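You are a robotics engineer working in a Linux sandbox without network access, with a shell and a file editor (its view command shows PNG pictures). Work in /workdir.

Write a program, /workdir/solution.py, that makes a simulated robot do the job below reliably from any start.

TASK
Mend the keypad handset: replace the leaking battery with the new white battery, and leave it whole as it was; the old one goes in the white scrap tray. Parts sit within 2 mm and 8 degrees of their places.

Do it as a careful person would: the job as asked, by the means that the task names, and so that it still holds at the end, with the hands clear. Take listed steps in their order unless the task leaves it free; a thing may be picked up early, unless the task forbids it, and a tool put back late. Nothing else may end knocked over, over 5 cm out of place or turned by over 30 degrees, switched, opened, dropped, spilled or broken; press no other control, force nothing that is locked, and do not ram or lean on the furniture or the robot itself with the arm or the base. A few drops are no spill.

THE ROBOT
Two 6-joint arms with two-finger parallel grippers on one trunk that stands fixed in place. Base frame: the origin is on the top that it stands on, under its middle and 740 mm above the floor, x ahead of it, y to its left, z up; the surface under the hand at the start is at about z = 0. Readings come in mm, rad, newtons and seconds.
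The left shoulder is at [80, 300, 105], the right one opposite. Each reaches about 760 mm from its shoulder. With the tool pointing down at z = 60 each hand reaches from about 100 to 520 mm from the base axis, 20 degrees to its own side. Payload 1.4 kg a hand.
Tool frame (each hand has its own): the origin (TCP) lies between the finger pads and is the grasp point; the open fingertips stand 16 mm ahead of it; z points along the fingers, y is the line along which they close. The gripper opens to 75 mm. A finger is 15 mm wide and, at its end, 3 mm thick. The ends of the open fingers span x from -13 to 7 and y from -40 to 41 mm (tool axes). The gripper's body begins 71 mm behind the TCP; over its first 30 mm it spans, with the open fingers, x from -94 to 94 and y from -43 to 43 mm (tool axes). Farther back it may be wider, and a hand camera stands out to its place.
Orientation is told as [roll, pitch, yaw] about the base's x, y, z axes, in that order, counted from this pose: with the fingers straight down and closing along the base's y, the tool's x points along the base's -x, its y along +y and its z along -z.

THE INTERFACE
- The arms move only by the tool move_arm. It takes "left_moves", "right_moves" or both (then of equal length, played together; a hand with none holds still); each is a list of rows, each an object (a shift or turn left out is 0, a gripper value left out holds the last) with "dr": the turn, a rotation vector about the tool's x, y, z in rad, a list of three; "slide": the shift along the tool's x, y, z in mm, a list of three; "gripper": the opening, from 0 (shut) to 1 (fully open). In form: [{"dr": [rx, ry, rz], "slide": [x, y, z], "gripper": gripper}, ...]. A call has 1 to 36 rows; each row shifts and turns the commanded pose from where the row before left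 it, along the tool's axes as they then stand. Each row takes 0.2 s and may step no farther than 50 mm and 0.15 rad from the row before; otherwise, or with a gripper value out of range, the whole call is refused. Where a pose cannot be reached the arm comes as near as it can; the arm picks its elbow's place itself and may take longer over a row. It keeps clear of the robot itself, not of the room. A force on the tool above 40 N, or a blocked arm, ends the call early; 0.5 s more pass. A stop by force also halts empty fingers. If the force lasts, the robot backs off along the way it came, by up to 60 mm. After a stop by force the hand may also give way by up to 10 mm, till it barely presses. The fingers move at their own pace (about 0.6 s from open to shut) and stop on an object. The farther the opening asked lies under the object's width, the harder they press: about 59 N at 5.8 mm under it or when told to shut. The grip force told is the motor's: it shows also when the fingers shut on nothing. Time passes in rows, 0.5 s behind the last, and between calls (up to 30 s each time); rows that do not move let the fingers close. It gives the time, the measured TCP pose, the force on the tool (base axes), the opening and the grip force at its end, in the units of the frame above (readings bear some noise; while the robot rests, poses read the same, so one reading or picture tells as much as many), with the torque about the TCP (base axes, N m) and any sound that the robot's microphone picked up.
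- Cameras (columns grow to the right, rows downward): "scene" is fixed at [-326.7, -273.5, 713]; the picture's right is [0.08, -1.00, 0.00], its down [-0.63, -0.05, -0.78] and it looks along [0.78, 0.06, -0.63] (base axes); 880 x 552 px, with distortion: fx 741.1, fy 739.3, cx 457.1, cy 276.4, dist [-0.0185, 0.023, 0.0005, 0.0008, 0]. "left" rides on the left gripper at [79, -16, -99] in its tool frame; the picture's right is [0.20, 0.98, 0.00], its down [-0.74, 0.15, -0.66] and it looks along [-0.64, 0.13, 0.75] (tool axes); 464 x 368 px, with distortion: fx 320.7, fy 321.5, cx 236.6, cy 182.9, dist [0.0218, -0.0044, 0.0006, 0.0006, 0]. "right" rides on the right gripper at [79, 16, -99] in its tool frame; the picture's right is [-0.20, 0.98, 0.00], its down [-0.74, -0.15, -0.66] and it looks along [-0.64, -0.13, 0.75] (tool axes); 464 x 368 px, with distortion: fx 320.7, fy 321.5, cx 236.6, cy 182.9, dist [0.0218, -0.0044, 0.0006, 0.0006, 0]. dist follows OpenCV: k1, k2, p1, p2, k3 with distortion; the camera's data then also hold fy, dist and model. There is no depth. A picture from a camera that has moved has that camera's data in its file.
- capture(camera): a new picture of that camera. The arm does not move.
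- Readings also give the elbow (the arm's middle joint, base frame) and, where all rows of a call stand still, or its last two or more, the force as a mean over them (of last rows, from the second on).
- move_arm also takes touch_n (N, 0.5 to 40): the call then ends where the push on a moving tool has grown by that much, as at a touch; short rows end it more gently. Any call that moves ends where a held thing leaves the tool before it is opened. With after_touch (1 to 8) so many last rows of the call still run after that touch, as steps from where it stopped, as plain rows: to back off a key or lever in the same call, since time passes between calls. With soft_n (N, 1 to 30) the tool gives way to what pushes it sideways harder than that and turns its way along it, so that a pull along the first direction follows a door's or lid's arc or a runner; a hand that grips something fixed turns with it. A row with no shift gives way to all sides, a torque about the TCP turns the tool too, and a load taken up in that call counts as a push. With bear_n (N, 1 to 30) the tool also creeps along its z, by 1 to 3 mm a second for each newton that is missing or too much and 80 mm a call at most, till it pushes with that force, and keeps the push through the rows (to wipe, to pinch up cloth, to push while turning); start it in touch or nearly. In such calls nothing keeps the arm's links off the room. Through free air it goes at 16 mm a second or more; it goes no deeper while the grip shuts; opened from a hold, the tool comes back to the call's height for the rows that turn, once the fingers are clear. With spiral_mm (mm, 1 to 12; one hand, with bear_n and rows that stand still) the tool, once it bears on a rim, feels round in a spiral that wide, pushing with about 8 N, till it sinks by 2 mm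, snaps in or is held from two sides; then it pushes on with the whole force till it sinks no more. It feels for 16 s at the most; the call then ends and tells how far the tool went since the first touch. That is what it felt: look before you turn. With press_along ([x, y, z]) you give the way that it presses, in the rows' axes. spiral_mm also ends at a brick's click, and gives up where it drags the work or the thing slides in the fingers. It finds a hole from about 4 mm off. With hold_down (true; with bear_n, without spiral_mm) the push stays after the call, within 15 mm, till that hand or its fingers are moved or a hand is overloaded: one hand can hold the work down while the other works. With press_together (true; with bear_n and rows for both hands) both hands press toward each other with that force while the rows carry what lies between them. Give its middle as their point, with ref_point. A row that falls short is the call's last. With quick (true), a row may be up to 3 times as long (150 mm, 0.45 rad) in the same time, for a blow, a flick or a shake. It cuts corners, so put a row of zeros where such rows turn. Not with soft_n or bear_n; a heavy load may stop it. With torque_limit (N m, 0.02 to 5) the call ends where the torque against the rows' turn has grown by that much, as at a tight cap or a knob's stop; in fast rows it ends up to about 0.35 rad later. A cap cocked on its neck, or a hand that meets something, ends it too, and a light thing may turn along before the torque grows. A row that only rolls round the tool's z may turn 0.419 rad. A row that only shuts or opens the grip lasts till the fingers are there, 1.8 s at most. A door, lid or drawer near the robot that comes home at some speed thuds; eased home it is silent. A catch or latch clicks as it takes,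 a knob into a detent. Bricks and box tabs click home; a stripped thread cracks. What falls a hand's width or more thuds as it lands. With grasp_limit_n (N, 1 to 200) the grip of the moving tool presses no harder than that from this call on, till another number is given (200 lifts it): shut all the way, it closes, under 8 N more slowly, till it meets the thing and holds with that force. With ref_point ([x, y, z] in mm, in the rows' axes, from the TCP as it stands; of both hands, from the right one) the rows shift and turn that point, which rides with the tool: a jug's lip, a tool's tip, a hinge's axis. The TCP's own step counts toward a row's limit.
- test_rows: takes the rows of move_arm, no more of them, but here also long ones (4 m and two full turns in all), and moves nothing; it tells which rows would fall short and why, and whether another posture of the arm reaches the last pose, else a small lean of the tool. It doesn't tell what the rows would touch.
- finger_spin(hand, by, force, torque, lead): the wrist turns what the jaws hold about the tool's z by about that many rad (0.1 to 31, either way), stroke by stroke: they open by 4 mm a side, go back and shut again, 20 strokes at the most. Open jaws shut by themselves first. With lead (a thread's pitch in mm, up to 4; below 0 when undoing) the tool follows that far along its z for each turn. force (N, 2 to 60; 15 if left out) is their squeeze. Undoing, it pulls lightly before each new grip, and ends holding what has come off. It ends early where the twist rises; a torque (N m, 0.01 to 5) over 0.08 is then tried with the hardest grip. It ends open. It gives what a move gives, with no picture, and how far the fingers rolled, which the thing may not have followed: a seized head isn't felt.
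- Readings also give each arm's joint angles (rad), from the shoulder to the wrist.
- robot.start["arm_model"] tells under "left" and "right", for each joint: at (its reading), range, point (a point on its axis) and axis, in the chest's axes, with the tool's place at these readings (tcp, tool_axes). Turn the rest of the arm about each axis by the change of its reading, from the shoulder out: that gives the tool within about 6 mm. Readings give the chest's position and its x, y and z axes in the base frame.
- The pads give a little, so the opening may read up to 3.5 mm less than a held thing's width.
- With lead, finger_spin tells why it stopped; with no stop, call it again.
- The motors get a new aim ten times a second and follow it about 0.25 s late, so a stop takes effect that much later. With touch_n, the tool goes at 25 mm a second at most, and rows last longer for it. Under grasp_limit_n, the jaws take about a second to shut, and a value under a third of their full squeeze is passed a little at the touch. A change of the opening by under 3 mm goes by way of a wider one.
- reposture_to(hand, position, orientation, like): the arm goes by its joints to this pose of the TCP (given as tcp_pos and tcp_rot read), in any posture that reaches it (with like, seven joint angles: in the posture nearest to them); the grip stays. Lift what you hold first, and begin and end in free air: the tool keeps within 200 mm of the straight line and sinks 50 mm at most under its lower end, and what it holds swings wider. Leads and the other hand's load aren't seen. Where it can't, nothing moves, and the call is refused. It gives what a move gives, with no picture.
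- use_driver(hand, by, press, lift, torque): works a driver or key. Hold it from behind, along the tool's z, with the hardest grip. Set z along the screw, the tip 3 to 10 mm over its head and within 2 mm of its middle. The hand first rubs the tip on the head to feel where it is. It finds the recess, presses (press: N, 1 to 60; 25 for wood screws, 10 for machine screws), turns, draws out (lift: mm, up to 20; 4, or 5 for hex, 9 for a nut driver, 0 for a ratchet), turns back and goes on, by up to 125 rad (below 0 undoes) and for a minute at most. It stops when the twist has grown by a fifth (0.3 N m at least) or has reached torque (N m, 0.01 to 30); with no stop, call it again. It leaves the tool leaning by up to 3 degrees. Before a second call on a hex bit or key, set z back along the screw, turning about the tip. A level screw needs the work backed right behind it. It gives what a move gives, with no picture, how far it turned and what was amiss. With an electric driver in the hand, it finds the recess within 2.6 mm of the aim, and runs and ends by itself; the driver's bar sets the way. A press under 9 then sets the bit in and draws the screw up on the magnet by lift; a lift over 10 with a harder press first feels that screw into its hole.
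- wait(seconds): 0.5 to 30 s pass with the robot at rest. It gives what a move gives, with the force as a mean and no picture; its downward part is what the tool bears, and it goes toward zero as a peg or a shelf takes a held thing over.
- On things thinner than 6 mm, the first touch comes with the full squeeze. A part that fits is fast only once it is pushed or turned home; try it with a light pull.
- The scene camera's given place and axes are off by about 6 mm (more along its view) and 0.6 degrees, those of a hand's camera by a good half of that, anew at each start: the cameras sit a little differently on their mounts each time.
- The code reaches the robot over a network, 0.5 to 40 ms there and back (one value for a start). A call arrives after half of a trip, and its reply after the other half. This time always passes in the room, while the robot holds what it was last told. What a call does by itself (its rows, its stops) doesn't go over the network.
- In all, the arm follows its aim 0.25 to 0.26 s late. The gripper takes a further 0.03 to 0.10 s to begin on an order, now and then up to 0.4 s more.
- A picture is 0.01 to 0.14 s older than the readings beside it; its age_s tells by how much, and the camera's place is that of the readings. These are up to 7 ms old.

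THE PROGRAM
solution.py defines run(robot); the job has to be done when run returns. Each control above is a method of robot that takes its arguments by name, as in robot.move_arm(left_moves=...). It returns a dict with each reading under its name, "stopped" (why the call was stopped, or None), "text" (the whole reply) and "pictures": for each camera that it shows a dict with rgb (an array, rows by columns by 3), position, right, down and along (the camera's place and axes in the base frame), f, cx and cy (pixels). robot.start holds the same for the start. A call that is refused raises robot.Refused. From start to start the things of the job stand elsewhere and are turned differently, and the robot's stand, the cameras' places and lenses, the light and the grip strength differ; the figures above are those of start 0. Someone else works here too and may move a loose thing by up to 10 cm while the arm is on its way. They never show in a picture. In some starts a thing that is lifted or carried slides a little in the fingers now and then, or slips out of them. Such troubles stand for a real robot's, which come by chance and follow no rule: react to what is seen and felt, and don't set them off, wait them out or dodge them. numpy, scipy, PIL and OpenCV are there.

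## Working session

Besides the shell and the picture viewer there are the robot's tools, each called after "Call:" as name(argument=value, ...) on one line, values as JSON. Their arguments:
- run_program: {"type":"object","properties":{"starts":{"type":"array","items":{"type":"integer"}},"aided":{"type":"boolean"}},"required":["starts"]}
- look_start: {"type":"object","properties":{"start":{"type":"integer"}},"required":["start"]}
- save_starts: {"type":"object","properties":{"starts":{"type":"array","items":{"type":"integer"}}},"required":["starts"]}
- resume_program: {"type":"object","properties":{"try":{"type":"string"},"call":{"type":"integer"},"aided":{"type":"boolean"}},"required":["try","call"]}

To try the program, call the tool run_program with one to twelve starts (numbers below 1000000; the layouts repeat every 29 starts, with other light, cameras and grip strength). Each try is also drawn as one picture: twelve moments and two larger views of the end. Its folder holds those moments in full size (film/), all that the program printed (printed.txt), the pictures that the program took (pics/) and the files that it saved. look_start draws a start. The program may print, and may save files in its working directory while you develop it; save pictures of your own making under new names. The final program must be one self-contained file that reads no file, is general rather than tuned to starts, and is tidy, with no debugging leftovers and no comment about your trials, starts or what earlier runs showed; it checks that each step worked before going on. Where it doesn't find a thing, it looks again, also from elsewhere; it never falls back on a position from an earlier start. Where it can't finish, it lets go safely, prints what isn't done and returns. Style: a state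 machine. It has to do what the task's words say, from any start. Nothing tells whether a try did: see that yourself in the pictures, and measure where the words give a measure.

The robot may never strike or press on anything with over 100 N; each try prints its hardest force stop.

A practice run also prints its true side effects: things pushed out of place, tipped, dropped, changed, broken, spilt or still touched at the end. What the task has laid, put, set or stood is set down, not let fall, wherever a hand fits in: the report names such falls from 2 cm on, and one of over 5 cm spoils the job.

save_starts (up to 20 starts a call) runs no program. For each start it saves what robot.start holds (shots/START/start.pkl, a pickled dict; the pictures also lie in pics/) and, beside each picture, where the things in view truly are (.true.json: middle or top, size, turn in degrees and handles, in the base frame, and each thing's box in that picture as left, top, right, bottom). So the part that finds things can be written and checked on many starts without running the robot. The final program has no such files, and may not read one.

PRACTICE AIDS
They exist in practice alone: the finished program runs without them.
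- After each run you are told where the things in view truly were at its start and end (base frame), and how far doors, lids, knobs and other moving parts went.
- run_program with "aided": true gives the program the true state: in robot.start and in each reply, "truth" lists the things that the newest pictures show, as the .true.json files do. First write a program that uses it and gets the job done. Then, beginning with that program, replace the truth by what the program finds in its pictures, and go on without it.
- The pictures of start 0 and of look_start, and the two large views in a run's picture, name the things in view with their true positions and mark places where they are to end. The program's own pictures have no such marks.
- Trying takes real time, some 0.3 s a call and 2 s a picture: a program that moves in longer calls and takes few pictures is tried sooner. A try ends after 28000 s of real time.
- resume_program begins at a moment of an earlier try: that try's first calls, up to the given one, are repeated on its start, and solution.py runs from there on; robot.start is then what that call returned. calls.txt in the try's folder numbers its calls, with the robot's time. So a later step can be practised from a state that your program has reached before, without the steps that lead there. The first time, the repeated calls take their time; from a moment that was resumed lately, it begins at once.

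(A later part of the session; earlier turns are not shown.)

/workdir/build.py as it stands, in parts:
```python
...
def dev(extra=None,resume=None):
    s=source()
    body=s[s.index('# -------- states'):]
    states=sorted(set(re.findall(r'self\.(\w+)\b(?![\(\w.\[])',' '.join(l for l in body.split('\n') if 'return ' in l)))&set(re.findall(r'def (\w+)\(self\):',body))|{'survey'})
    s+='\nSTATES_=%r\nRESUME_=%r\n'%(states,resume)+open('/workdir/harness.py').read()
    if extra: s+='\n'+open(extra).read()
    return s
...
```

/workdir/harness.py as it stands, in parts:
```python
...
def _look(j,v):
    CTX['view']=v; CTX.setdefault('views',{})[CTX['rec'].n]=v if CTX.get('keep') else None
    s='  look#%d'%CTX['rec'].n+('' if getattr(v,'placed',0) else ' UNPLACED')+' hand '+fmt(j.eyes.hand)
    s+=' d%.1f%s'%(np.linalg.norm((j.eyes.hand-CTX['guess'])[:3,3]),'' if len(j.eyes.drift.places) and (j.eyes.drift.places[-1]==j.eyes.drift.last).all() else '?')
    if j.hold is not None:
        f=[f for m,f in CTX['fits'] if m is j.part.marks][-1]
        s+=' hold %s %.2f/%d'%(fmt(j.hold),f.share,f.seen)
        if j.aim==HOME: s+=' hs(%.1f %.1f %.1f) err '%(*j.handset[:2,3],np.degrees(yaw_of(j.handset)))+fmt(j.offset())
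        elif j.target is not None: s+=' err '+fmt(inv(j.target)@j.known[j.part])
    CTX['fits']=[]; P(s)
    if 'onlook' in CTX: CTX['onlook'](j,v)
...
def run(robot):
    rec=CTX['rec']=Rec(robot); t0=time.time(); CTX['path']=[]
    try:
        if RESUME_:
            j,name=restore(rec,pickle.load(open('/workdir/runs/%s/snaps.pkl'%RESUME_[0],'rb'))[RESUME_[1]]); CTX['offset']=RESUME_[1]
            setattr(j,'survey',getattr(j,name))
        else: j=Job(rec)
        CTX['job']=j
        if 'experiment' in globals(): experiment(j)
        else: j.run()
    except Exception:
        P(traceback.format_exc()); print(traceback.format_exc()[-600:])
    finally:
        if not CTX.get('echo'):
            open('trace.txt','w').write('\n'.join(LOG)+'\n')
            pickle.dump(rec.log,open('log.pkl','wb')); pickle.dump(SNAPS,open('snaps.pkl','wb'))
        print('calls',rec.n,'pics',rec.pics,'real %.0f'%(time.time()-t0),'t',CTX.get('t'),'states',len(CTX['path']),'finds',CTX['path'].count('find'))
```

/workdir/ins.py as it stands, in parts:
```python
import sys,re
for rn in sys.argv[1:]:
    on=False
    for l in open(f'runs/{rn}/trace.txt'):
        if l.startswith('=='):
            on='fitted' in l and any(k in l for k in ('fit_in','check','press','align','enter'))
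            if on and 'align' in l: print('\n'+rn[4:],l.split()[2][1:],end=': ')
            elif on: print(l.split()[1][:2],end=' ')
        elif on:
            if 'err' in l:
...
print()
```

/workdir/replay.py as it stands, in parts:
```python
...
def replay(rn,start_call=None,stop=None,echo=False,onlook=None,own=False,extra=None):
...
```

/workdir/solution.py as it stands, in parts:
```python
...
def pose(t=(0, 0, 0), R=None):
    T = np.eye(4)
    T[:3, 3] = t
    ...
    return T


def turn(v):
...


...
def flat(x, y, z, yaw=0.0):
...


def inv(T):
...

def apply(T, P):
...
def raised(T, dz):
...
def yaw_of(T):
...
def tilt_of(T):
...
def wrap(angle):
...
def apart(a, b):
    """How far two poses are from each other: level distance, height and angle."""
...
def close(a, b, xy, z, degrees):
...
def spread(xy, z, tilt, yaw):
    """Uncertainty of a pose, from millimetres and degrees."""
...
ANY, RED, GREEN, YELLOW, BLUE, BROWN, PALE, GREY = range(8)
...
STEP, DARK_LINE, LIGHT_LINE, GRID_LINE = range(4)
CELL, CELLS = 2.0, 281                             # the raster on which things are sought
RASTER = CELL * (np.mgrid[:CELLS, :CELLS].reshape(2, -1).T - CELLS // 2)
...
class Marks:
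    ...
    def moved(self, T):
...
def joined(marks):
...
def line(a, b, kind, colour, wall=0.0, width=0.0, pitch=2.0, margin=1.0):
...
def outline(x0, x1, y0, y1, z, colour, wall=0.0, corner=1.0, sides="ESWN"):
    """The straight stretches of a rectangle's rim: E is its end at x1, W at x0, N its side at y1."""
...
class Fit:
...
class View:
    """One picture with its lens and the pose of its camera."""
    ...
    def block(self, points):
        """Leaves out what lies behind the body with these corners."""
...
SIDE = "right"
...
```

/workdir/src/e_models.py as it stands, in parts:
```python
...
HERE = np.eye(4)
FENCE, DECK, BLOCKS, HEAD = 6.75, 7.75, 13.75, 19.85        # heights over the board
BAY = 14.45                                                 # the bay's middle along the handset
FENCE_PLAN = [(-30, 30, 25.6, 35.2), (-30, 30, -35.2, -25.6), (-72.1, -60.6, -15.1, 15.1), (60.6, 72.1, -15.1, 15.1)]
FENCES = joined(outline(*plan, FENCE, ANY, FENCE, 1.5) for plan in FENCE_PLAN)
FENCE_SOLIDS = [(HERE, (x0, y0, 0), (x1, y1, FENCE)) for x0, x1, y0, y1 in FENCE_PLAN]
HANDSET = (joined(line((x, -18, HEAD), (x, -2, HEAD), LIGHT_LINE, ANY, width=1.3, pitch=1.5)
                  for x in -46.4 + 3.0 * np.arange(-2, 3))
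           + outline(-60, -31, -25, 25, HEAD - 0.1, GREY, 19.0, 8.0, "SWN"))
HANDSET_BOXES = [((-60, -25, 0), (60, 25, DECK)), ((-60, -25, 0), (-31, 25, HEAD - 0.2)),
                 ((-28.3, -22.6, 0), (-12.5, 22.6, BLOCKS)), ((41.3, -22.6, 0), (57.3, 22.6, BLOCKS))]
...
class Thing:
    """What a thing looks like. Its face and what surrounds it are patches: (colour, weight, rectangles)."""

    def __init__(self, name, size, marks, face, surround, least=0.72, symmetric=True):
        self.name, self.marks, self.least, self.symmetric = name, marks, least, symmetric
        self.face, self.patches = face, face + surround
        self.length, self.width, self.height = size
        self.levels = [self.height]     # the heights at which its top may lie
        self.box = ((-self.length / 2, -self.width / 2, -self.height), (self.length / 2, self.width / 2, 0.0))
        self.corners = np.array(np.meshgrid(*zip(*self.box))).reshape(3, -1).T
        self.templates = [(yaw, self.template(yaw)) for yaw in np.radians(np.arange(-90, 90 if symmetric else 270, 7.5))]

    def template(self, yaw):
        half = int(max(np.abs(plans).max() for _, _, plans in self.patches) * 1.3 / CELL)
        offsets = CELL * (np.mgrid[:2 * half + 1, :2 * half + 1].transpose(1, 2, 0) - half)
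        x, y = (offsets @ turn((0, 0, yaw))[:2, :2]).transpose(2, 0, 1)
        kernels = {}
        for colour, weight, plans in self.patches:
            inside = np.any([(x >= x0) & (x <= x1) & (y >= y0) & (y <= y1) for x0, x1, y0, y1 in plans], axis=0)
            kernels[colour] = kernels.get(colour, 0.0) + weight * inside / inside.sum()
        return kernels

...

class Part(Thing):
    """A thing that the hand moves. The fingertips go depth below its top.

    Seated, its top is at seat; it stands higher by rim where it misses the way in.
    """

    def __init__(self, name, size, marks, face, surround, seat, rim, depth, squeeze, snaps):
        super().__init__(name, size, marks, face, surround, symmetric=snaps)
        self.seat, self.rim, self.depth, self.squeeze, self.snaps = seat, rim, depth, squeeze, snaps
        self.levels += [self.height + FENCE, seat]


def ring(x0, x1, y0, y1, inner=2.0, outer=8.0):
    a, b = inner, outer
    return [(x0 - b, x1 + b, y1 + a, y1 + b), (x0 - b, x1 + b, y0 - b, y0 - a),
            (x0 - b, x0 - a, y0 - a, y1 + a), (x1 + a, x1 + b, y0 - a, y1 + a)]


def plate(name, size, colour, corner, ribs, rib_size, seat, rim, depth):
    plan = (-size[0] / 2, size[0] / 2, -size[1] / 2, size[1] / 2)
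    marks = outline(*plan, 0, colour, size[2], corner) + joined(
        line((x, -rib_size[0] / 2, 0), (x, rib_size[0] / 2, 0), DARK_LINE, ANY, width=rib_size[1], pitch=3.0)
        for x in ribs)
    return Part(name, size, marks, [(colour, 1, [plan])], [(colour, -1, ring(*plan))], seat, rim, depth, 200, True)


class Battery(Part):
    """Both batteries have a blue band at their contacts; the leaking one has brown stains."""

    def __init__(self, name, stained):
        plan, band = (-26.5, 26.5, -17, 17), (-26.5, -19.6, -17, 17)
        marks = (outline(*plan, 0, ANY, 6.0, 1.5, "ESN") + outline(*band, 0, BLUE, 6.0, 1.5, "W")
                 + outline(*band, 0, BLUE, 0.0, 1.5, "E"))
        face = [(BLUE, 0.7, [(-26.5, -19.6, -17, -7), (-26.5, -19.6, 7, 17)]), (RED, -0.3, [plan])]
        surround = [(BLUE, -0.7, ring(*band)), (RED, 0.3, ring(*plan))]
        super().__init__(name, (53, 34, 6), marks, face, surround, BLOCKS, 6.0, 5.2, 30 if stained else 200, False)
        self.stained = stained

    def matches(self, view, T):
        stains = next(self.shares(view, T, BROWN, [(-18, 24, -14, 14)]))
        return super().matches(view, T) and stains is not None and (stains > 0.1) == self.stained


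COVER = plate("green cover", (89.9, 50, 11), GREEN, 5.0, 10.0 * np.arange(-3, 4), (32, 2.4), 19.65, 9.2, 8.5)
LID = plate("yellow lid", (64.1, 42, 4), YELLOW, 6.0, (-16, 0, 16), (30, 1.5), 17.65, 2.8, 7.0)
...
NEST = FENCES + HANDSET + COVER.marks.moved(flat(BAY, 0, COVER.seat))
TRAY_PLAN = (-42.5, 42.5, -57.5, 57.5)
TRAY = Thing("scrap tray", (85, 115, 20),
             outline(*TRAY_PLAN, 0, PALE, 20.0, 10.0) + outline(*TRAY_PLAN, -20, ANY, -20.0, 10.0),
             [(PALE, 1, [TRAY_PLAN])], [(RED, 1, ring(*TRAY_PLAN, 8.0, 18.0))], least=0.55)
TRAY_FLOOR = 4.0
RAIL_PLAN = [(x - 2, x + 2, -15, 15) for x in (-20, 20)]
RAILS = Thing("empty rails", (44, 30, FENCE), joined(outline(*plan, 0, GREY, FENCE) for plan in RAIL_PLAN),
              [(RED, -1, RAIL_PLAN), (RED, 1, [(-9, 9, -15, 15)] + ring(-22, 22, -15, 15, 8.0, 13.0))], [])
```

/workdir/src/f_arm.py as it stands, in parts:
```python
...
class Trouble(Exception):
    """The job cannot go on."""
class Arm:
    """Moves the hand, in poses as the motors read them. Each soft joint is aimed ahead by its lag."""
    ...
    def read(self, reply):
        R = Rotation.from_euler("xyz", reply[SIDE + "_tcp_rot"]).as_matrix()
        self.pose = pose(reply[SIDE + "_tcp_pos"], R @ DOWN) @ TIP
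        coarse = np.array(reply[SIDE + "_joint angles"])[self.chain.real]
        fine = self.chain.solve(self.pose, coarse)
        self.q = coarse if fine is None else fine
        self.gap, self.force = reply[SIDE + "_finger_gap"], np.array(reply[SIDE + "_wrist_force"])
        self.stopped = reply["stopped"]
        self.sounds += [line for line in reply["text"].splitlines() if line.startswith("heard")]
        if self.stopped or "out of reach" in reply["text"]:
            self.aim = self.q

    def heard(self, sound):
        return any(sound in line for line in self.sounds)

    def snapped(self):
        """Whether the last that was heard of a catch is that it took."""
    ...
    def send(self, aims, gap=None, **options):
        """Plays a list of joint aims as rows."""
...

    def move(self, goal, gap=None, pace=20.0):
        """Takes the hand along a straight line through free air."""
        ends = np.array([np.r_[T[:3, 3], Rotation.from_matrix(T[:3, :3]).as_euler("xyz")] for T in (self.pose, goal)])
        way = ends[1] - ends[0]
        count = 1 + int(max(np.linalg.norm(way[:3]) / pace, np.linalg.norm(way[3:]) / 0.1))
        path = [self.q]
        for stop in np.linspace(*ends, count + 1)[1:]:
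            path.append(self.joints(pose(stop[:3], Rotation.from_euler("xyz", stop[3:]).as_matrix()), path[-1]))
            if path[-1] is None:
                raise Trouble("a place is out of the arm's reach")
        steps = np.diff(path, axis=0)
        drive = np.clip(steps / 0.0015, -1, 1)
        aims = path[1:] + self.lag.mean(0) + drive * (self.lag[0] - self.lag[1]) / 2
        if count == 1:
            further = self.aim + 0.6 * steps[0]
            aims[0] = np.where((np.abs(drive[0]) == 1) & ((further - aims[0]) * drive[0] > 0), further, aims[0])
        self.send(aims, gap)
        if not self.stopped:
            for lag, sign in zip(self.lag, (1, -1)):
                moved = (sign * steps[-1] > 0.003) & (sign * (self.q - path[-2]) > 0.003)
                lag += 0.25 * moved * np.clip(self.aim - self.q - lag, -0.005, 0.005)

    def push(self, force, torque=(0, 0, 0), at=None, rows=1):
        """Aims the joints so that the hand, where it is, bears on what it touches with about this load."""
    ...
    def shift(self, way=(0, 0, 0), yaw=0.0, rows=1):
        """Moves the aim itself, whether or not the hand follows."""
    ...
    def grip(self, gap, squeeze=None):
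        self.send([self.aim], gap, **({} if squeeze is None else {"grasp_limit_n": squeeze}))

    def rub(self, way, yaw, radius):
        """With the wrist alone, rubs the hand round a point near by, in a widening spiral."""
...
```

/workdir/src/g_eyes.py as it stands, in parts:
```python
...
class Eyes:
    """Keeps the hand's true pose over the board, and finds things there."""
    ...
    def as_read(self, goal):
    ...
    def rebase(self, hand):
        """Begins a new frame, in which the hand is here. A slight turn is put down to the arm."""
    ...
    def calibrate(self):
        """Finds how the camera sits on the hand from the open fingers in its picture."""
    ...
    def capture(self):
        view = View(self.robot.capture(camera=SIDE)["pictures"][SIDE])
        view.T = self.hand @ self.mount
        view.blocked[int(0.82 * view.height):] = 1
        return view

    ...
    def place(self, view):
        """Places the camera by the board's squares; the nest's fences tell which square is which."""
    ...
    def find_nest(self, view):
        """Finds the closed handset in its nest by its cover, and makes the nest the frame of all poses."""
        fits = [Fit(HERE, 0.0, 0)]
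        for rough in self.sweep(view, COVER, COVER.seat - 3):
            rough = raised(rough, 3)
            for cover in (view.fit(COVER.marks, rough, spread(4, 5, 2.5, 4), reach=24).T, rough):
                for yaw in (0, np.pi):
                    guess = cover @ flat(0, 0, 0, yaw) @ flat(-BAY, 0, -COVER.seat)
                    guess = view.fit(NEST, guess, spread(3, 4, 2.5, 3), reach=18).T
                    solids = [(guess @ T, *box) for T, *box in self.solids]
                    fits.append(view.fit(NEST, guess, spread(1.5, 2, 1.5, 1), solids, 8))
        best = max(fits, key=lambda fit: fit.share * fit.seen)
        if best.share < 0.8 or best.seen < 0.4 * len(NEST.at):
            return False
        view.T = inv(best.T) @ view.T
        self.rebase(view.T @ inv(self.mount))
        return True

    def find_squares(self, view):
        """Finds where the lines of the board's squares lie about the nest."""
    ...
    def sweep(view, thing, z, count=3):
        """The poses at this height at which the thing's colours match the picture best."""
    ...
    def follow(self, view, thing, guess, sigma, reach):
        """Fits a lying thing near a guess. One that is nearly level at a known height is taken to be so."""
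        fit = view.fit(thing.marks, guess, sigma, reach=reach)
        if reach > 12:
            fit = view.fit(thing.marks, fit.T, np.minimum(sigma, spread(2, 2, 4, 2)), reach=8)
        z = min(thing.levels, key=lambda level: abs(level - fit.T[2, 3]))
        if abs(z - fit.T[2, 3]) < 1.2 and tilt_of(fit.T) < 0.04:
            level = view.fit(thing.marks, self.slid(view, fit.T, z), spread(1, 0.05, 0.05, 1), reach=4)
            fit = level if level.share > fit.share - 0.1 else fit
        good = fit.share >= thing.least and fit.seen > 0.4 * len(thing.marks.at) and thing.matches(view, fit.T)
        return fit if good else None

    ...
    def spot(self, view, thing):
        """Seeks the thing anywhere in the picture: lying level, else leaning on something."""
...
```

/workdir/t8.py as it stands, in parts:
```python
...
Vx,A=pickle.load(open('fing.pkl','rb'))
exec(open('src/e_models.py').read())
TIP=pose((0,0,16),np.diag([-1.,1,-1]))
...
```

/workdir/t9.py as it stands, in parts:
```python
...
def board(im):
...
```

```bash
cd /workdir; cp -r src /tmp/src_021; python - <<'E'
import re
s=open('src/e_models.py').read()
s=s.replace("""BAY = 14.45                                                 # the bay's middle along the handset
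""","""BAY = 13.85                                                 # the bay's middle along the handset
TRAY_FLOOR = 4.0
""").replace("TRAY_FLOOR = 4.0\nRAIL_PLAN","RAIL_PLAN")
s=s.replace('''    """What a thing looks like. Its face and what surrounds it are patches: (colour, weight, rectangles)."""

''','''    """What a thing looks like. Its face and what surrounds it are patches: (colour, weight, rectangles)."""

    vague = 1.8     # how far its height may be misjudged in a picture

''')
s=s.replace('''    def template(self, yaw):''','''    def level_near(self, T):
        return min(self.levels, key=lambda level: abs(level - T[2, 3]))

    def template(self, yaw):''')
a=s.index('class Part(Thing)'); b=s.index('def ring(')
s=s[:a]+'''class Part(Thing):
    """A thing that the hand moves. The fingertips go depth below its top.

    It has a seat in the handset, and stands higher by rim where it misses the way in.
    """

    def __init__(self, name, size, marks, face, surround, seat, rim, depth, stands):
        super().__init__(name, size, marks, face, surround, symmetric=self.snaps)
        self.seat, self.rim, self.depth = flat(seat[0], 0, seat[1]), rim, depth
        self.levels += [self.height + stand for stand in stands]

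    def level_near(self, T):
        return self.seat[2, 3] if apart(T, self.seat)[0] < 8 else super().level_near(T)


'''+s[b:]
a=s.index('def plate('); b=s.index('class Battery')
s=s[:a]+'''class Plate(Part):
    """A coloured part with ribs across it, which snaps into its seat."""

    snaps, squeeze, vague = True, 200, 0.6

    def __init__(self, name, size, colour, corner, ribs, rib_size, **handling):
        plan = (-size[0] / 2, size[0] / 2, -size[1] / 2, size[1] / 2)
        marks = outline(*plan, 0, colour, size[2], corner) + joined(
            line((x, -rib_size[0] / 2, 0), (x, rib_size[0] / 2, 0), DARK_LINE, ANY, width=rib_size[1], pitch=3.0)
            for x in ribs)
        super().__init__(name, size, marks, [(colour, 1, [plan])], [(colour, -1, ring(*plan))], **handling)


'''+s[b:]
s=s.replace('''    def __init__(self, name, stained):''','''    snaps, squeeze = False, 30

    def __init__(self, name, stained, stand):''')
s=s.replace("face, surround, BLOCKS, 6.0, 5.2, 30 if stained else 200, False)","face, surround, (BAY, BLOCKS), 6.0, 5.0, [stand])")
a=s.index('COVER = plate'); b=s.index('TRAY_PLAN =')
s=s[:a]+'''COVER = Plate("green cover", (89.9, 50, 11), GREEN, 5.0, 10.0 * np.arange(-3, 4), (32, 2.4),
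              seat=(14.45, 19.65), rim=9.2, depth=8.5, stands=[])
LID = Plate("yellow lid", (64.1, 42, 4), YELLOW, 6.0, (-16, 0, 16), (30, 1.5),
            seat=(BAY, 17.65), rim=2.8, depth=6.0, stands=[FENCE])
OLD_BATTERY, NEW_BATTERY = Battery("leaking battery", True, TRAY_FLOOR), Battery("new battery", False, FENCE)
NEST = FENCES + HANDSET + COVER.marks.moved(COVER.seat)
'''+s[b:]
open('src/e_models.py','w').write(s)

s=open('src/g_eyes.py').read()
s=s.replace("self.sweep(view, COVER, COVER.seat - 3)","self.sweep(view, COVER, COVER.seat[2, 3] - 3)").replace("flat(-BAY, 0, -COVER.seat)","inv(COVER.seat)")
s=s.replace('''        z = min(thing.levels, key=lambda level: abs(level - fit.T[2, 3]))
        if abs(z - fit.T[2, 3]) < 1.2 and tilt_of(fit.T) < 0.04:''','''        z = thing.level_near(fit.T)
        if abs(z - fit.T[2, 3]) < thing.vague and tilt_of(fit.T) < 0.025 * thing.vague:''')
s=s.replace('''        view = View(self.robot.capture(camera=SIDE)["pictures"][SIDE])
''','''        reply = self.robot.capture(camera=SIDE)
        self.arm.listen(reply)
        view = View(reply["pictures"][SIDE])
''')
open('src/g_eyes.py','w').write(s)

s=open('src/f_arm.py').read()
s=s.replace('''        self.sounds += [line for line in reply["text"].splitlines() if line.startswith("heard")]
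        if self.stopped''','''        self.listen(reply)
        if self.stopped''')
s=s.replace('''    def heard(self, sound):''','''    def listen(self, reply):
        self.sounds += [line for line in reply["text"].splitlines() if line.startswith("heard")]

    def heard(self, sound):''')
s=s.replace('''        self.send([self.aim], gap, **({} if squeeze is None else {"grasp_limit_n": squeeze}))''','''        """Works the fingers with the joints slack, so that the hand stays where it is."""
        self.send([self.q + self.lag.mean(0)], gap, **({} if squeeze is None else {"grasp_limit_n": squeeze}))''')
open('src/f_arm.py','w').write(s)
E
cat > src/h_job.py <<'E'
# ---------------------------------------------------------------- the job

ASIDE, SCRAP, HOME = "set aside", "put in the scrap tray", "fitted"
STEPS = [(COVER, ASIDE), (LID, ASIDE), (OLD_BATTERY, SCRAP), (NEW_BATTERY, HOME), (LID, HOME), (COVER, HOME),
         (OLD_BATTERY, SCRAP)]      # the last one only makes sure that it still lies there
HOVER, CLEAR = 42.0, 33.0           # heights of the empty fingertips and of a carried part's underside
WORKSPACE = [(330, -160), (330, -280), (430, -220), (240, -220), (400, -90)]        # to look from, in the base's frame
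AROUND = [(-10, -100), (-150, -35), (-10, 60), (115, 0), (100, -110), (-150, -120), (-150, 60), (100, 60), (-20, 0)]


class Job:
    """A state machine: each state is a method that returns the next state."""

    def __init__(self, robot):
        self.robot, self.arm = robot, Arm(robot)
        self.eyes = Eyes(robot, self.arm)
        self.steps = list(STEPS)
        self.known = {}             # where each thing was last seen
        self.handset = HERE         # it has some play in its nest
        self.inside = [OLD_BATTERY, LID, COVER]
        self.hold = None            # the held part's pose in the hand
        self.grip = None            # the same, as it was when the part last shifted
        self.target = None          # where the held part goes
        self.polarity = 0.0         # which way round a battery lies in the bay
        self.pickups = Counter()    # for each part
        self.entries = 0            # tries to get the part in since it was picked up
        self.troubles = 0

    @property
    def part(self):
        return self.steps[0][0]

    @property
    def aim(self):
        return self.steps[0][1]

    def run(self):
        state = self.survey
        while state:
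            try:
                state = state()
            except (Trouble, self.robot.Refused) as trouble:
                state = self.give_up(trouble)

    def give_up(self, trouble):
        """Tells what is not done. A held part is still set down, on a free place if that can be."""
        self.troubles += 1
        if self.troubles == 1:
            left = dict.fromkeys(f"{part.name} {aim}" for part, aim in self.steps)
            print(f"Stopped: {trouble}. Not done: {', '.join(left)}.")
            if self.hold is not None:
                self.steps = [(self.part, ASIDE)]
                return self.lift
        return self.leave if self.troubles < 4 else None

    # -------- judging

    def seat(self, part):
        return self.handset @ part.seat @ flat(0, 0, 0, 0.0 if part.symmetric else self.polarity)

    def offset(self):
        """The part's pose against its seat."""
        off = inv(self.seat(self.part)) @ self.known[self.part]
        return off @ flat(0, 0, 0, np.pi) if self.part.symmetric and off[0, 0] < 0 else off

    def proud(self):
        """How far the part's highest corner stands above its place."""
        return apply(self.offset(), self.part.corners)[:, 2].max()

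    def entered(self):
        """Whether the part lies in its opening, so that it only has to go down."""
        depth = self.part.rim - self.proud()
        return depth > 0.8 and close(self.offset(), HERE, 2.5 if depth > 3 else 1.1, 10, 3)

    def in_place(self):
        part, T = self.part, self.known[self.part]
        if self.aim == HOME:
            return close(self.offset(), HERE, 1.5, part.vague, 3) and (not part.snaps or self.arm.snapped())
        if self.aim == SCRAP:
            corners = apply(inv(self.known[TRAY]) @ T, part.corners)
            return bool(np.all(corners < TRAY.box[1]) and np.all(corners[:, :2] > TRAY.box[0][:2]))
        return apart(T, part.seat)[0] > 60 and abs(T[2, 3] - part.level_near(T)) < 2 and tilt_of(T) < 0.08

    def awkward(self):
        """Whether the part lies in the fingers so that it cannot be fitted."""
        hand = self.destination() @ inv(self.hold)
        return abs(self.hold[0, 3]) > 6.5 or tilt_of(hand) > 0.2 or abs(yaw_of(hand)) > 1.0

    # -------- looking

    def note_solids(self):
        self.eyes.solids = FENCE_SOLIDS + [(self.handset, *box) for box in HANDSET_BOXES]
        self.eyes.solids += [(raised(self.seat(part), -0.3), *part.box) for part in self.inside]

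    def look(self):
        """A new picture. It renews the poses of the hand, of the handset and of a held part."""
        eyes = self.eyes
        self.note_solids()
        view = eyes.look()
        if self.hold is not None:
            self.track(view)
            view.block(apply(eyes.hand @ self.hold, self.part.corners))
        eyes.place(view)
        fit = view.fit(HANDSET, HERE, spread(0.5, 0.02, 0.01, 0.5), eyes.solids, 5)
        if fit.share > 0.8 and view.placed:
            self.handset = fit.T
        if self.hold is not None:
            self.known[self.part] = eyes.hand @ self.hold
        return view

    def track(self, view):
        """Finds how the part lies between the fingers. Its height there is hard to see, so small changes do not count."""
        hand, part, best = self.eyes.hand, self.part, Fit(None, 0.6, 0)
        slight, wide = np.array([1.0, 0.4, 1.0, 0.03, 0.03, 0.015]), np.array([4, 0.5, 3, 0.04, 0.15, 0.02])
        for sigma, reach in ((slight, 0), (slight, 8), (wide, 26)):
            if best.share < 0.88:
                fit = view.fit(part.marks, hand @ self.hold, sigma, reach=reach)
                best = fit if fit.share > best.share + 0.12 else best
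        if best.T is None:
            return
        self.hold = inv(hand) @ best.T
        if abs(self.hold[2, 3] - self.grip[2, 3]) > part.vague:
            self.grip = self.hold
        guess = hand @ pose((*self.hold[:2, 3], self.grip[2, 3]), self.hold[:3, :3])
        self.hold = inv(hand) @ view.fit(part.marks, guess, spread(1, 0.1, 1, 1), start=best.T).T

    def sight(self, view, thing):
        """Seeks the thing where it was, then in all of the picture."""
        fit = thing in self.known and self.eyes.follow(view, thing, self.known[thing], spread(1.5, 1, 1.5, 2), 10)
        fit = fit or self.eyes.spot(view, thing)
        if fit:
            self.known[thing] = fit.T
        return bool(fit)

    def seek(self, thing):
        """Looks over the board till it has seen the thing."""
        last = self.known.get(thing, HERE)[:2, 3]
        for x, y in [last] + sorted(AROUND, key=lambda place: np.linalg.norm(place - last)):
            if self.sight(self.hover(x, y, height=70 if self.hold is None else HOVER), thing):
                return
        raise Trouble(f"the {thing.name} cannot be found")

    # -------- moving

    def go(self, goal, gap=None):
        self.arm.move(self.eyes.as_read(goal), gap)

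    def rise(self, height):
        if self.eyes.hand[2, 3] < height - 3:
            self.go(raised(self.eyes.hand, height - self.eyes.hand[2, 3]))

    def hover(self, x, y, yaw=0.0, height=HOVER):
        self.rise(HOVER - 6)
        self.go(flat(x, y, height, yaw), 75 if self.hold is None else None)
        return self.look()

    def bring(self, goal):
        """Takes the held part there. Gives the picture from there, or nothing if the part is lost."""
        self.go(goal @ inv(self.hold))
        return None if self.lost() else self.look()

    def lost(self):
        if self.hold is not None and abs(self.arm.gap + 1 - self.part.width) > 3:
            self.known[self.part], self.hold = self.eyes.hand @ self.hold, None
        return self.hold is None

    def let_go(self):
        self.hold = None
        self.arm.grip(self.part.width + 12)

    def grasp_pose(self):
        part, T = self.part, self.known[self.part]
        if abs(yaw_of(T)) > np.pi / 2:
            T = T @ flat(0, 0, 0, np.pi)
        return T @ flat(0, 0, -min(part.depth, T[2, 3]))

    def carrying(self, T):
        """The pose over T at which the part is clear of all on the board."""
        return raised(T, CLEAR - apply(T, self.part.corners)[:, 2].min())

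    def free_place(self, yaw):
        """A place near the nest where the part and the open fingers have room on the board."""
        part = self.part
        size = np.abs(turn((0, 0, yaw))[:2, :2]) @ (part.length + 24, part.width + 44)
        clear = cv2.morphologyEx(self.eyes.clear.astype(np.uint8), cv2.MORPH_CLOSE, np.ones((2, 2)))
        places = RASTER[cv2.erode(clear, np.ones((size / CELL).astype(int), np.uint8)).ravel() > 0]
        if not len(places):
            raise Trouble("there is no free place on the board")
        return flat(*places[np.linalg.norm(places - (BAY, -30), axis=1).argmin()], part.height, yaw)

    def destination(self):
        part, known = self.part, self.known
        if self.aim == HOME:
            target = self.seat(part)
        elif self.aim == SCRAP:
            target = flat(*known[TRAY][:2, 3], TRAY_FLOOR + part.height, yaw_of(self.hold))
        elif part is LID and RAILS in known:
            target = flat(*known[RAILS][:2, 3], FENCE + part.height, yaw_of(known[RAILS]))
        elif part.symmetric or abs(wrap(yaw_of(self.hold) - self.polarity)) < np.pi / 2:
            target = self.free_place(yaw_of(self.hold))
        else:
            return self.free_place(yaw_of(self.hold) + 1.9)     # so that it can be taken the other way round
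        if part.symmetric and (target @ inv(self.hold))[0, 0] < 0:
            target = target @ flat(0, 0, 0, np.pi)
        return target

    # -------- states

    def survey(self):
        """Finds the handset in its nest, then the other things and the free places round it."""
        arm, eyes = self.arm, self.eyes
        self.note_solids()
        for x, y in WORKSPACE:
            arm.move(pose((x, y, 105), turn((0, -0.15, 0))), 75)
            eyes.rebase(pose((0, 0, arm.pose[2, 3] - 9), arm.pose[:3, :3]))
            if eyes.calibrate() and eyes.find_nest(eyes.look()):
                self.go(pose((-15, 0, 55), turn((0, -0.1, 0))))
                view = eyes.look()
                if eyes.find_nest(view) and eyes.find_squares(view):
                    break
        else:
            raise Trouble("the handset cannot be found")
        self.known = {part: self.seat(part) for part in self.inside}
        for count, (x, y) in enumerate(AROUND):
            missing = [thing for thing in (NEW_BATTERY, TRAY, RAILS) if thing not in self.known]
            if not missing and count > 3:
                break
            view = self.hover(x, y, height=70)
            for thing in missing if view.placed else ():
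                self.sight(view, thing)
        for thing in (NEW_BATTERY, TRAY):
            if thing not in self.known:
                self.seek(thing)
        return self.inspect

    def inspect(self):
        """Looks at the step's part from close by. The step is done once the part is seen in its place."""
        part = self.part
        for _ in range(4):
            goal = self.grasp_pose()
            view = self.hover(*goal[:2, 3], yaw_of(goal))
            if not self.sight(view, part):
                self.seek(part)
            elif close(goal, self.grasp_pose(), 12, 40, 35):
                break
        if self.aim == SCRAP and part not in self.inside and not self.sight(view, TRAY):
            self.seek(TRAY)
        if self.in_place():
            self.inside += [part] if self.aim == HOME else []
            self.steps.pop(0)
            return self.inspect if self.steps else self.leave
        if self.aim == HOME and self.entered() and self.entries < 6:
            return self.press
        self.pickups[part] += 1
        if self.pickups[part] > 12:
            raise Trouble(f"the {part.name} could not be {self.aim}")
        return self.grasp

    def grasp(self):
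        part, arm, eyes = self.part, self.arm, self.eyes
        gap = part.width + 14
        for above, tolerance in ((part.depth + 4, (3.0, 3.0, 3.0)), (0.0, (2.2, 1.3, 2.0))):
            for _ in range(4):
                self.go(raised(self.grasp_pose(), above), gap)
                if not self.sight(self.look(), part) or not close(eyes.hand, self.grasp_pose(), 12, 30, 20):
                    return self.inspect
                if close(eyes.hand, raised(self.grasp_pose(), above), *tolerance):
                    break
        if part is OLD_BATTERY and part in self.inside:
            self.polarity = np.pi * (self.known[part][0, 0] < 0)
        arm.grip(0, part.squeeze)
        if abs(arm.gap + 1 - part.width) > 3:
            arm.grip(gap)
            return self.inspect
        fit = self.look().fit(part.marks, self.known[part], np.array([1.5, 2.5, 0.15, 0.02, 0.01, 0.035]), reach=12)
        self.hold = self.grip = inv(eyes.hand) @ fit.T
        self.known[part], self.entries = fit.T, 0
        return self.unsnap if part.snaps and close(self.offset(), HERE, 3, 2, 5) else self.lift

    def unsnap(self):
        """Turns the handset against its fences so that they hold it down, and pulls the part off."""
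        part, arm = self.part, self.arm
        start, fast = arm.pose, part in self.inside or arm.snapped()
        arm.sounds.clear()
        for twist in (0.12, 0.17, -0.17, 0.22):
            arm.shift(yaw=twist, rows=2)
            for _ in range(10):
                arm.shift((0, 0, 3))
                risen = arm.pose[2, 3] - start[2, 3]
                if risen > 3:
                    break
            if arm.heard("pop") and not arm.snapped():
                self.inside, fast = [other for other in self.inside if other is not part], False
            if self.lost():
                return self.inspect
            if risen > 3 and not fast:
                arm.move(raised(start, risen + 5))
                return self.lift
            arm.move(raised(start, -1))
        self.let_go()
        return self.inspect

    def lift(self):
        self.inside = [other for other in self.inside if other is not self.part]
        self.arm.sounds.clear()
        return self.carry if self.bring(self.carrying(self.eyes.hand @ self.hold)) else self.inspect

    def carry(self):
        """Takes the part over its destination a stretch at a time, and looks after each."""
        part = self.part
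        for _ in range(12):
            if self.aim == HOME and self.awkward():
                self.steps.insert(0, (part, ASIDE))
            self.target = self.destination()
            goal = self.carrying(self.target)
            way = (goal - self.known[part])[:2, 3]
            stretches = 1 + np.linalg.norm(way) // 95
            goal[:2, 3] -= way * (1 - 1 / stretches)
            view = self.bring(goal)
            if not view:
                return self.inspect
            if self.aim == SCRAP and not self.sight(view, TRAY) and stretches == 1:
                self.seek(TRAY)
            elif close(self.known[part], self.destination(), 12, 100, 30):
                return self.align if self.aim == HOME else self.set_down
        raise Trouble(f"the {part.name} cannot be brought to its place")

    def set_down(self):
        self.target = self.destination()
        if all(self.bring(raised(self.target, above)) for above in (6.0, -1.5)):
            self.let_go()
            if self.part is LID:
                self.known.pop(RAILS, None)
        return self.inspect

    def align(self):
        """Holds the part just over its opening. After some tries it is set down and taken anew."""
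        part = self.part
        self.entries += 1
        if self.proud() < part.rim + 2 and not self.bring(raised(self.known[part], part.rim + 4 - self.offset()[2, 3])):
            return self.inspect
        if self.entries > 4 or self.awkward():
            self.steps.insert(0, (part, ASIDE))
            return self.lift
        for _ in range(3):
            if not self.bring(raised(self.destination(), part.rim + 3)):
                return self.inspect
            if close(self.offset(), flat(0, 0, part.rim + 3), 1.3, 2.5, 1.0):
                break
        return self.enter

    def enter(self):
        """Lays the part on its opening, and rubs it round there till it sinks in."""
        part = self.part
        if not self.bring(raised(self.destination(), part.rim - 2.5)):
            return self.inspect
        for radius in (5.0, 7.0, 7.0):
            off = self.offset()
            if self.entered():
                break
            if off[2, 3] > part.rim + 0.7:
                self.arm.shift((0, 0, part.rim - off[2, 3] - 1.5))
            self.arm.rub(-self.eyes.frame[:2, :2] @ self.seat(part)[:2, :2] @ off[:2, 3], -yaw_of(off), radius)
            if self.lost():
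                return self.inspect
            self.look()
        return self.lower if self.entered() else self.align

    def lower(self):
        """Lets the part down into its opening, and lets go there."""
        self.arm.push((0, 0, -5), at=raised(self.arm.pose, -self.offset()[2, 3]), rows=3)
        self.known[self.part] = self.seat(self.part)
        self.let_go()
        return self.inspect

    def press(self):
        """Presses on the middle of the part with the shut fingertips, till it snaps in."""
        part, arm = self.part, self.arm
        self.entries += 2
        top = flat(*self.known[part][:3, 3], yaw_of(self.eyes.hand))
        arm.grip(0, 10)
        self.go(raised(top, 6))
        self.go(raised(top, -1))
        for force in (10, 18, 26, 32) if part.snaps else (6,):
            arm.push((0, 0, -force), rows=3)
            if arm.snapped():
                break
        return self.inspect

    def leave(self):
        """Takes the hand clear. What it still holds is first put down where it is."""
        if self.hold is not None:
            lowest = apply(self.eyes.hand @ self.hold, self.part.corners)[:, 2].min()
            self.arm.move(raised(self.arm.pose, -lowest), touch_n=8)
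            self.let_go()
        self.arm.move(raised(self.arm.pose, max(0.0, 120 - self.arm.pose[2, 3])))


def run(robot):
    Job(robot).run()
E
python - <<'E'
s=open('/workdir/src/f_arm.py').read()
s=s.replace("def move(self, goal, gap=None, pace=20.0):","def move(self, goal, gap=None, **options):").replace("np.linalg.norm(way[:3]) / pace","np.linalg.norm(way[:3]) / 20").replace("        self.send(aims, gap)\n","        self.send(aims, gap, **options)\n")
open('/workdir/src/f_arm.py','w').write(s)
open('/workdir/src/head.py','w').write('''"""Replaces the leaking battery of the keypad handset, with the right arm and the camera on its hand."""
from collections import Counter

import cv2
import numpy as np
from scipy.ndimage import gaussian_filter1d
from scipy.spatial.transform import Rotation
''')
s=open('/workdir/harness.py').read()
s=s.replace("CTX['path'].count('find')","CTX['path'].count('grasp')").replace("'finds'","'grasps'")
s=s.replace("f=[f for m,f in CTX['fits'] if m is j.part.marks][-1]","f=([Fit(0,0,0)]+[f for m,f in CTX['fits'] if m is j.part.marks])[-1]")
open('/workdir/harness.py','w').write(s)
s=open('/workdir/ins.py').read()
s=s.replace("('fit_in','check','press','align','enter'))","('press','align','enter','lower')) or (on and 'inspect' in l and 'fitted' in l and last in l)\n            last=l.split('[')[1].split(']')[0]").replace("    on=False\n","    on=False; last='?'\n",1)
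open('/workdir/ins.py','w').write(s)
E
cd /workdir; python build.py dev; grep STATES_= solution.py; python -c "
from replay import replay
G=replay('021_start7',None,20,echo=True)" | tail -12 | cut -c1-150
```

```text
1410 lines
STATES_=['align', 'carry', 'enter', 'grasp', 'inspect', 'leave', 'lift', 'lower', 'press', 'set_down', 'survey', 'unsnap']
    move miss [ 0.36 -0.38 -0.23] [-0.13  0.04 -0.1 ] F [4.8 1.1 0.4] gap 75.0
  look#15 hand (15.58 -0.61 43.04 | -0.3 0.3 -0.1) d1.5
    sight green cover True (14.43 0.01 19.63 | 0.0 0.0 -0.0) 0.99/192 0.99/192
== grasp [green cover set aside] call 15 t=38.2
    move miss [ 0.06 -0.19 -0.44] [-0.07 -0.01  0.03] F [-1.2 -1.9  0.6] gap 64.0
  look#17 hand (15.34 0.72 24.52 | 0.1 -0.4 0.0) d1.8
    sight green cover True (14.45 0.02 19.64 | -0.0 -0.0 -0.1) 0.89/199 0.93/199
    move miss [ 0.06 -1.24  0.76] [ 0.29 -0.11 -0.26] F [-2.2 -1.4  1.8] gap 64.0
  look#19 hand (13.69 0.89 12.11 | 0.2 -0.1 0.0) d2.2
    sight green cover True (14.44 0.04 19.64 | -0.0 0.0 -0.0) 0.90/199 0.90/199
    grip (0, 200)  (12.52 0.93 10.84 | -0.0 0.2 0.2) F [-0.7 -0.2  1.4] gap 49.1
calls 20 pics 10 real 27 t 43.4 states 3 grasps 1
```

Call:
run_program(starts=[5,7,13,3])

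```text
start 5: the program ran to its end; ended at 207 s after 197 calls; force stops 0; side effects: none; picture: runs/023_start5/film.png
truly, at the start (base frame, mm): new white battery middle [220.0, -240.0, 19.0], turned 0.0 degrees; green battery cover middle [375.0, -160.0, 23.0], turned 0.0 degrees; scrap top [510.0, -160.0, 13.0], turned 0.0 degrees; battery change leaflet middle [383.0, 165.0, 133.0], turned 4.0 degrees; red work board middle [360.0, -180.0, 8.0], turned 0.0 degrees; keypad handset middle [360.0, -160.0, 19.0], turned 0.0 degrees; white scrap tray middle [510.0, -160.0, 19.0], turned 0.0 degrees; yellow polishing cloth middle [789.0, 108.0, 16.0]
truly, at the end (base frame, mm): green battery cover middle [375.0, -160.0, 23.0], turned 0.0 degrees; leaking battery middle [510.0, -160.0, 16.0], turned 0.0 degrees; scrap top [510.0, -160.0, 13.0], turned 0.0 degrees; white scrap tray middle [510.0, -160.0, 19.0], turned 0.0 degrees; battery change leaflet middle [383.0, 165.0, 133.0], turned 4.0 degrees; keypad handset middle [360.0, -160.0, 19.0], turned 0.0 degrees; red work board middle [360.0, -180.0, 8.0], turned 0.0 degrees; yellow polishing cloth middle [789.0, 108.0, 16.0]
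calls 197 pics 79 real 494 t 206.9 states 51 grasps 6

start 7: the program ran to its end; ended at 142 s after 119 calls; force stops 0; side effects: none; picture: runs/023_start7/film.png
truly, at the start (base frame, mm): new white battery middle [220.0, -240.0, 19.0], turned 0.0 degrees; green battery cover middle [375.0, -160.0, 23.0], turned 0.0 degrees; scrap top [510.0, -160.0, 13.0], turned 0.0 degrees; red work board middle [360.0, -180.0, 8.0], turned 0.0 degrees; keypad handset middle [360.0, -160.0, 19.0], turned 0.0 degrees; battery change leaflet middle [411.0, 123.0, 133.0], turned -6.0 degrees; white scrap tray middle [510.0, -160.0, 19.0], turned 0.0 degrees; yellow polishing cloth middle [789.0, 108.0, 16.0]
truly, at the end (base frame, mm): yellow sealing lid middle [219.0, -149.0, 18.0], turned 0.0 degrees; green battery cover middle [373.0, -240.0, 15.0], turned 0.0 degrees; leaking battery middle [366.0, -84.0, 12.0], turned 0.0 degrees; scrap top [510.0, -160.0, 13.0], turned 0.0 degrees; keypad handset middle [360.0, -160.0, 19.0], turned 0.0 degrees; red work board middle [360.0, -180.0, 8.0], turned 0.0 degrees; battery change leaflet middle [411.0, 123.0, 133.0], turned -6.0 degrees; white scrap tray middle [510.0, -160.0, 19.0], turned 0.0 degrees; yellow polishing cloth middle [789.0, 108.0, 16.0]
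Stopped: the scrap tray cannot be found. Not done: leaking battery put in the scrap tray, new battery fitted, yellow lid fitted, green cover fitted.
calls 119 pics 52 real 349 t 142.2 states 24 grasps 3

start 13: the program ran to its end; ended at 400 s after 409 calls; force stops 0; side effects: none; picture: runs/023_start13/film.png
truly, at the start (base frame, mm): new white battery middle [220.0, -240.0, 19.0], turned 0.0 degrees; green battery cover middle [375.0, -160.0, 23.0], turned 0.0 degrees; scrap top [357.0, -278.0, 13.0], turned -159.0 degrees; white scrap tray middle [357.0, -278.0, 19.0], turned -159.0 degrees; battery change leaflet middle [342.0, 159.0, 133.0], turned 4.0 degrees; red work board middle [360.0, -180.0, 8.0], turned 0.0 degrees; keypad handset middle [360.0, -160.0, 19.0], turned 0.0 degrees; yellow polishing cloth middle [789.0, 108.0, 16.0]
truly, at the end (base frame, mm): green battery cover middle [374.0, -160.0, 23.0], turned 0.0 degrees; leaking battery middle [357.0, -277.0, 16.0], turned -1.0 degrees; scrap top [357.0, -278.0, 13.0], turned -159.0 degrees; white scrap tray middle [357.0, -278.0, 19.0], turned -159.0 degrees; battery change leaflet middle [342.0, 159.0, 133.0], turned 4.0 degrees; red work board middle [360.0, -180.0, 8.0], turned 0.0 degrees; keypad handset middle [360.0, -160.0, 19.0], turned 0.0 degrees; yellow polishing cloth middle [789.0, 108.0, 16.0]
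calls 409 pics 138 real 970 t 400.4 states 106 grasps 10

start 3: the program ran to its end; ended at 204 s after 189 calls; force stops 0; side effects: none; picture: runs/023_start3/film.png
truly, at the start (base frame, mm): new white battery middle [220.0, -240.0, 19.0], turned 0.0 degrees; green battery cover middle [375.0, -160.0, 23.0], turned 0.0 degrees; scrap top [510.0, -160.0, 13.0], turned 0.0 degrees; battery change leaflet middle [395.0, 154.0, 133.0], turned -8.0 degrees; red work board middle [360.0, -180.0, 8.0], turned 0.0 degrees; keypad handset middle [360.0, -160.0, 19.0], turned 0.0 degrees; white scrap tray middle [510.0, -160.0, 19.0], turned 0.0 degrees; yellow polishing cloth middle [789.0, 108.0, 16.0]
truly, at the end (base frame, mm): green battery cover middle [375.0, -160.0, 23.0], turned 1.0 degrees; leaking battery middle [512.0, -158.0, 16.0], turned 0.0 degrees; scrap top [510.0, -160.0, 13.0], turned 0.0 degrees; white scrap tray middle [510.0, -160.0, 19.0], turned 0.0 degrees; battery change leaflet middle [395.0, 154.0, 133.0], turned -8.0 degrees; keypad handset middle [360.0, -160.0, 19.0], turned 0.0 degrees; red work board middle [360.0, -180.0, 8.0], turned 0.0 degrees; yellow polishing cloth middle [789.0, 108.0, 16.0]
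calls 189 pics 78 real 478 t 203.9 states 49 grasps 6
```

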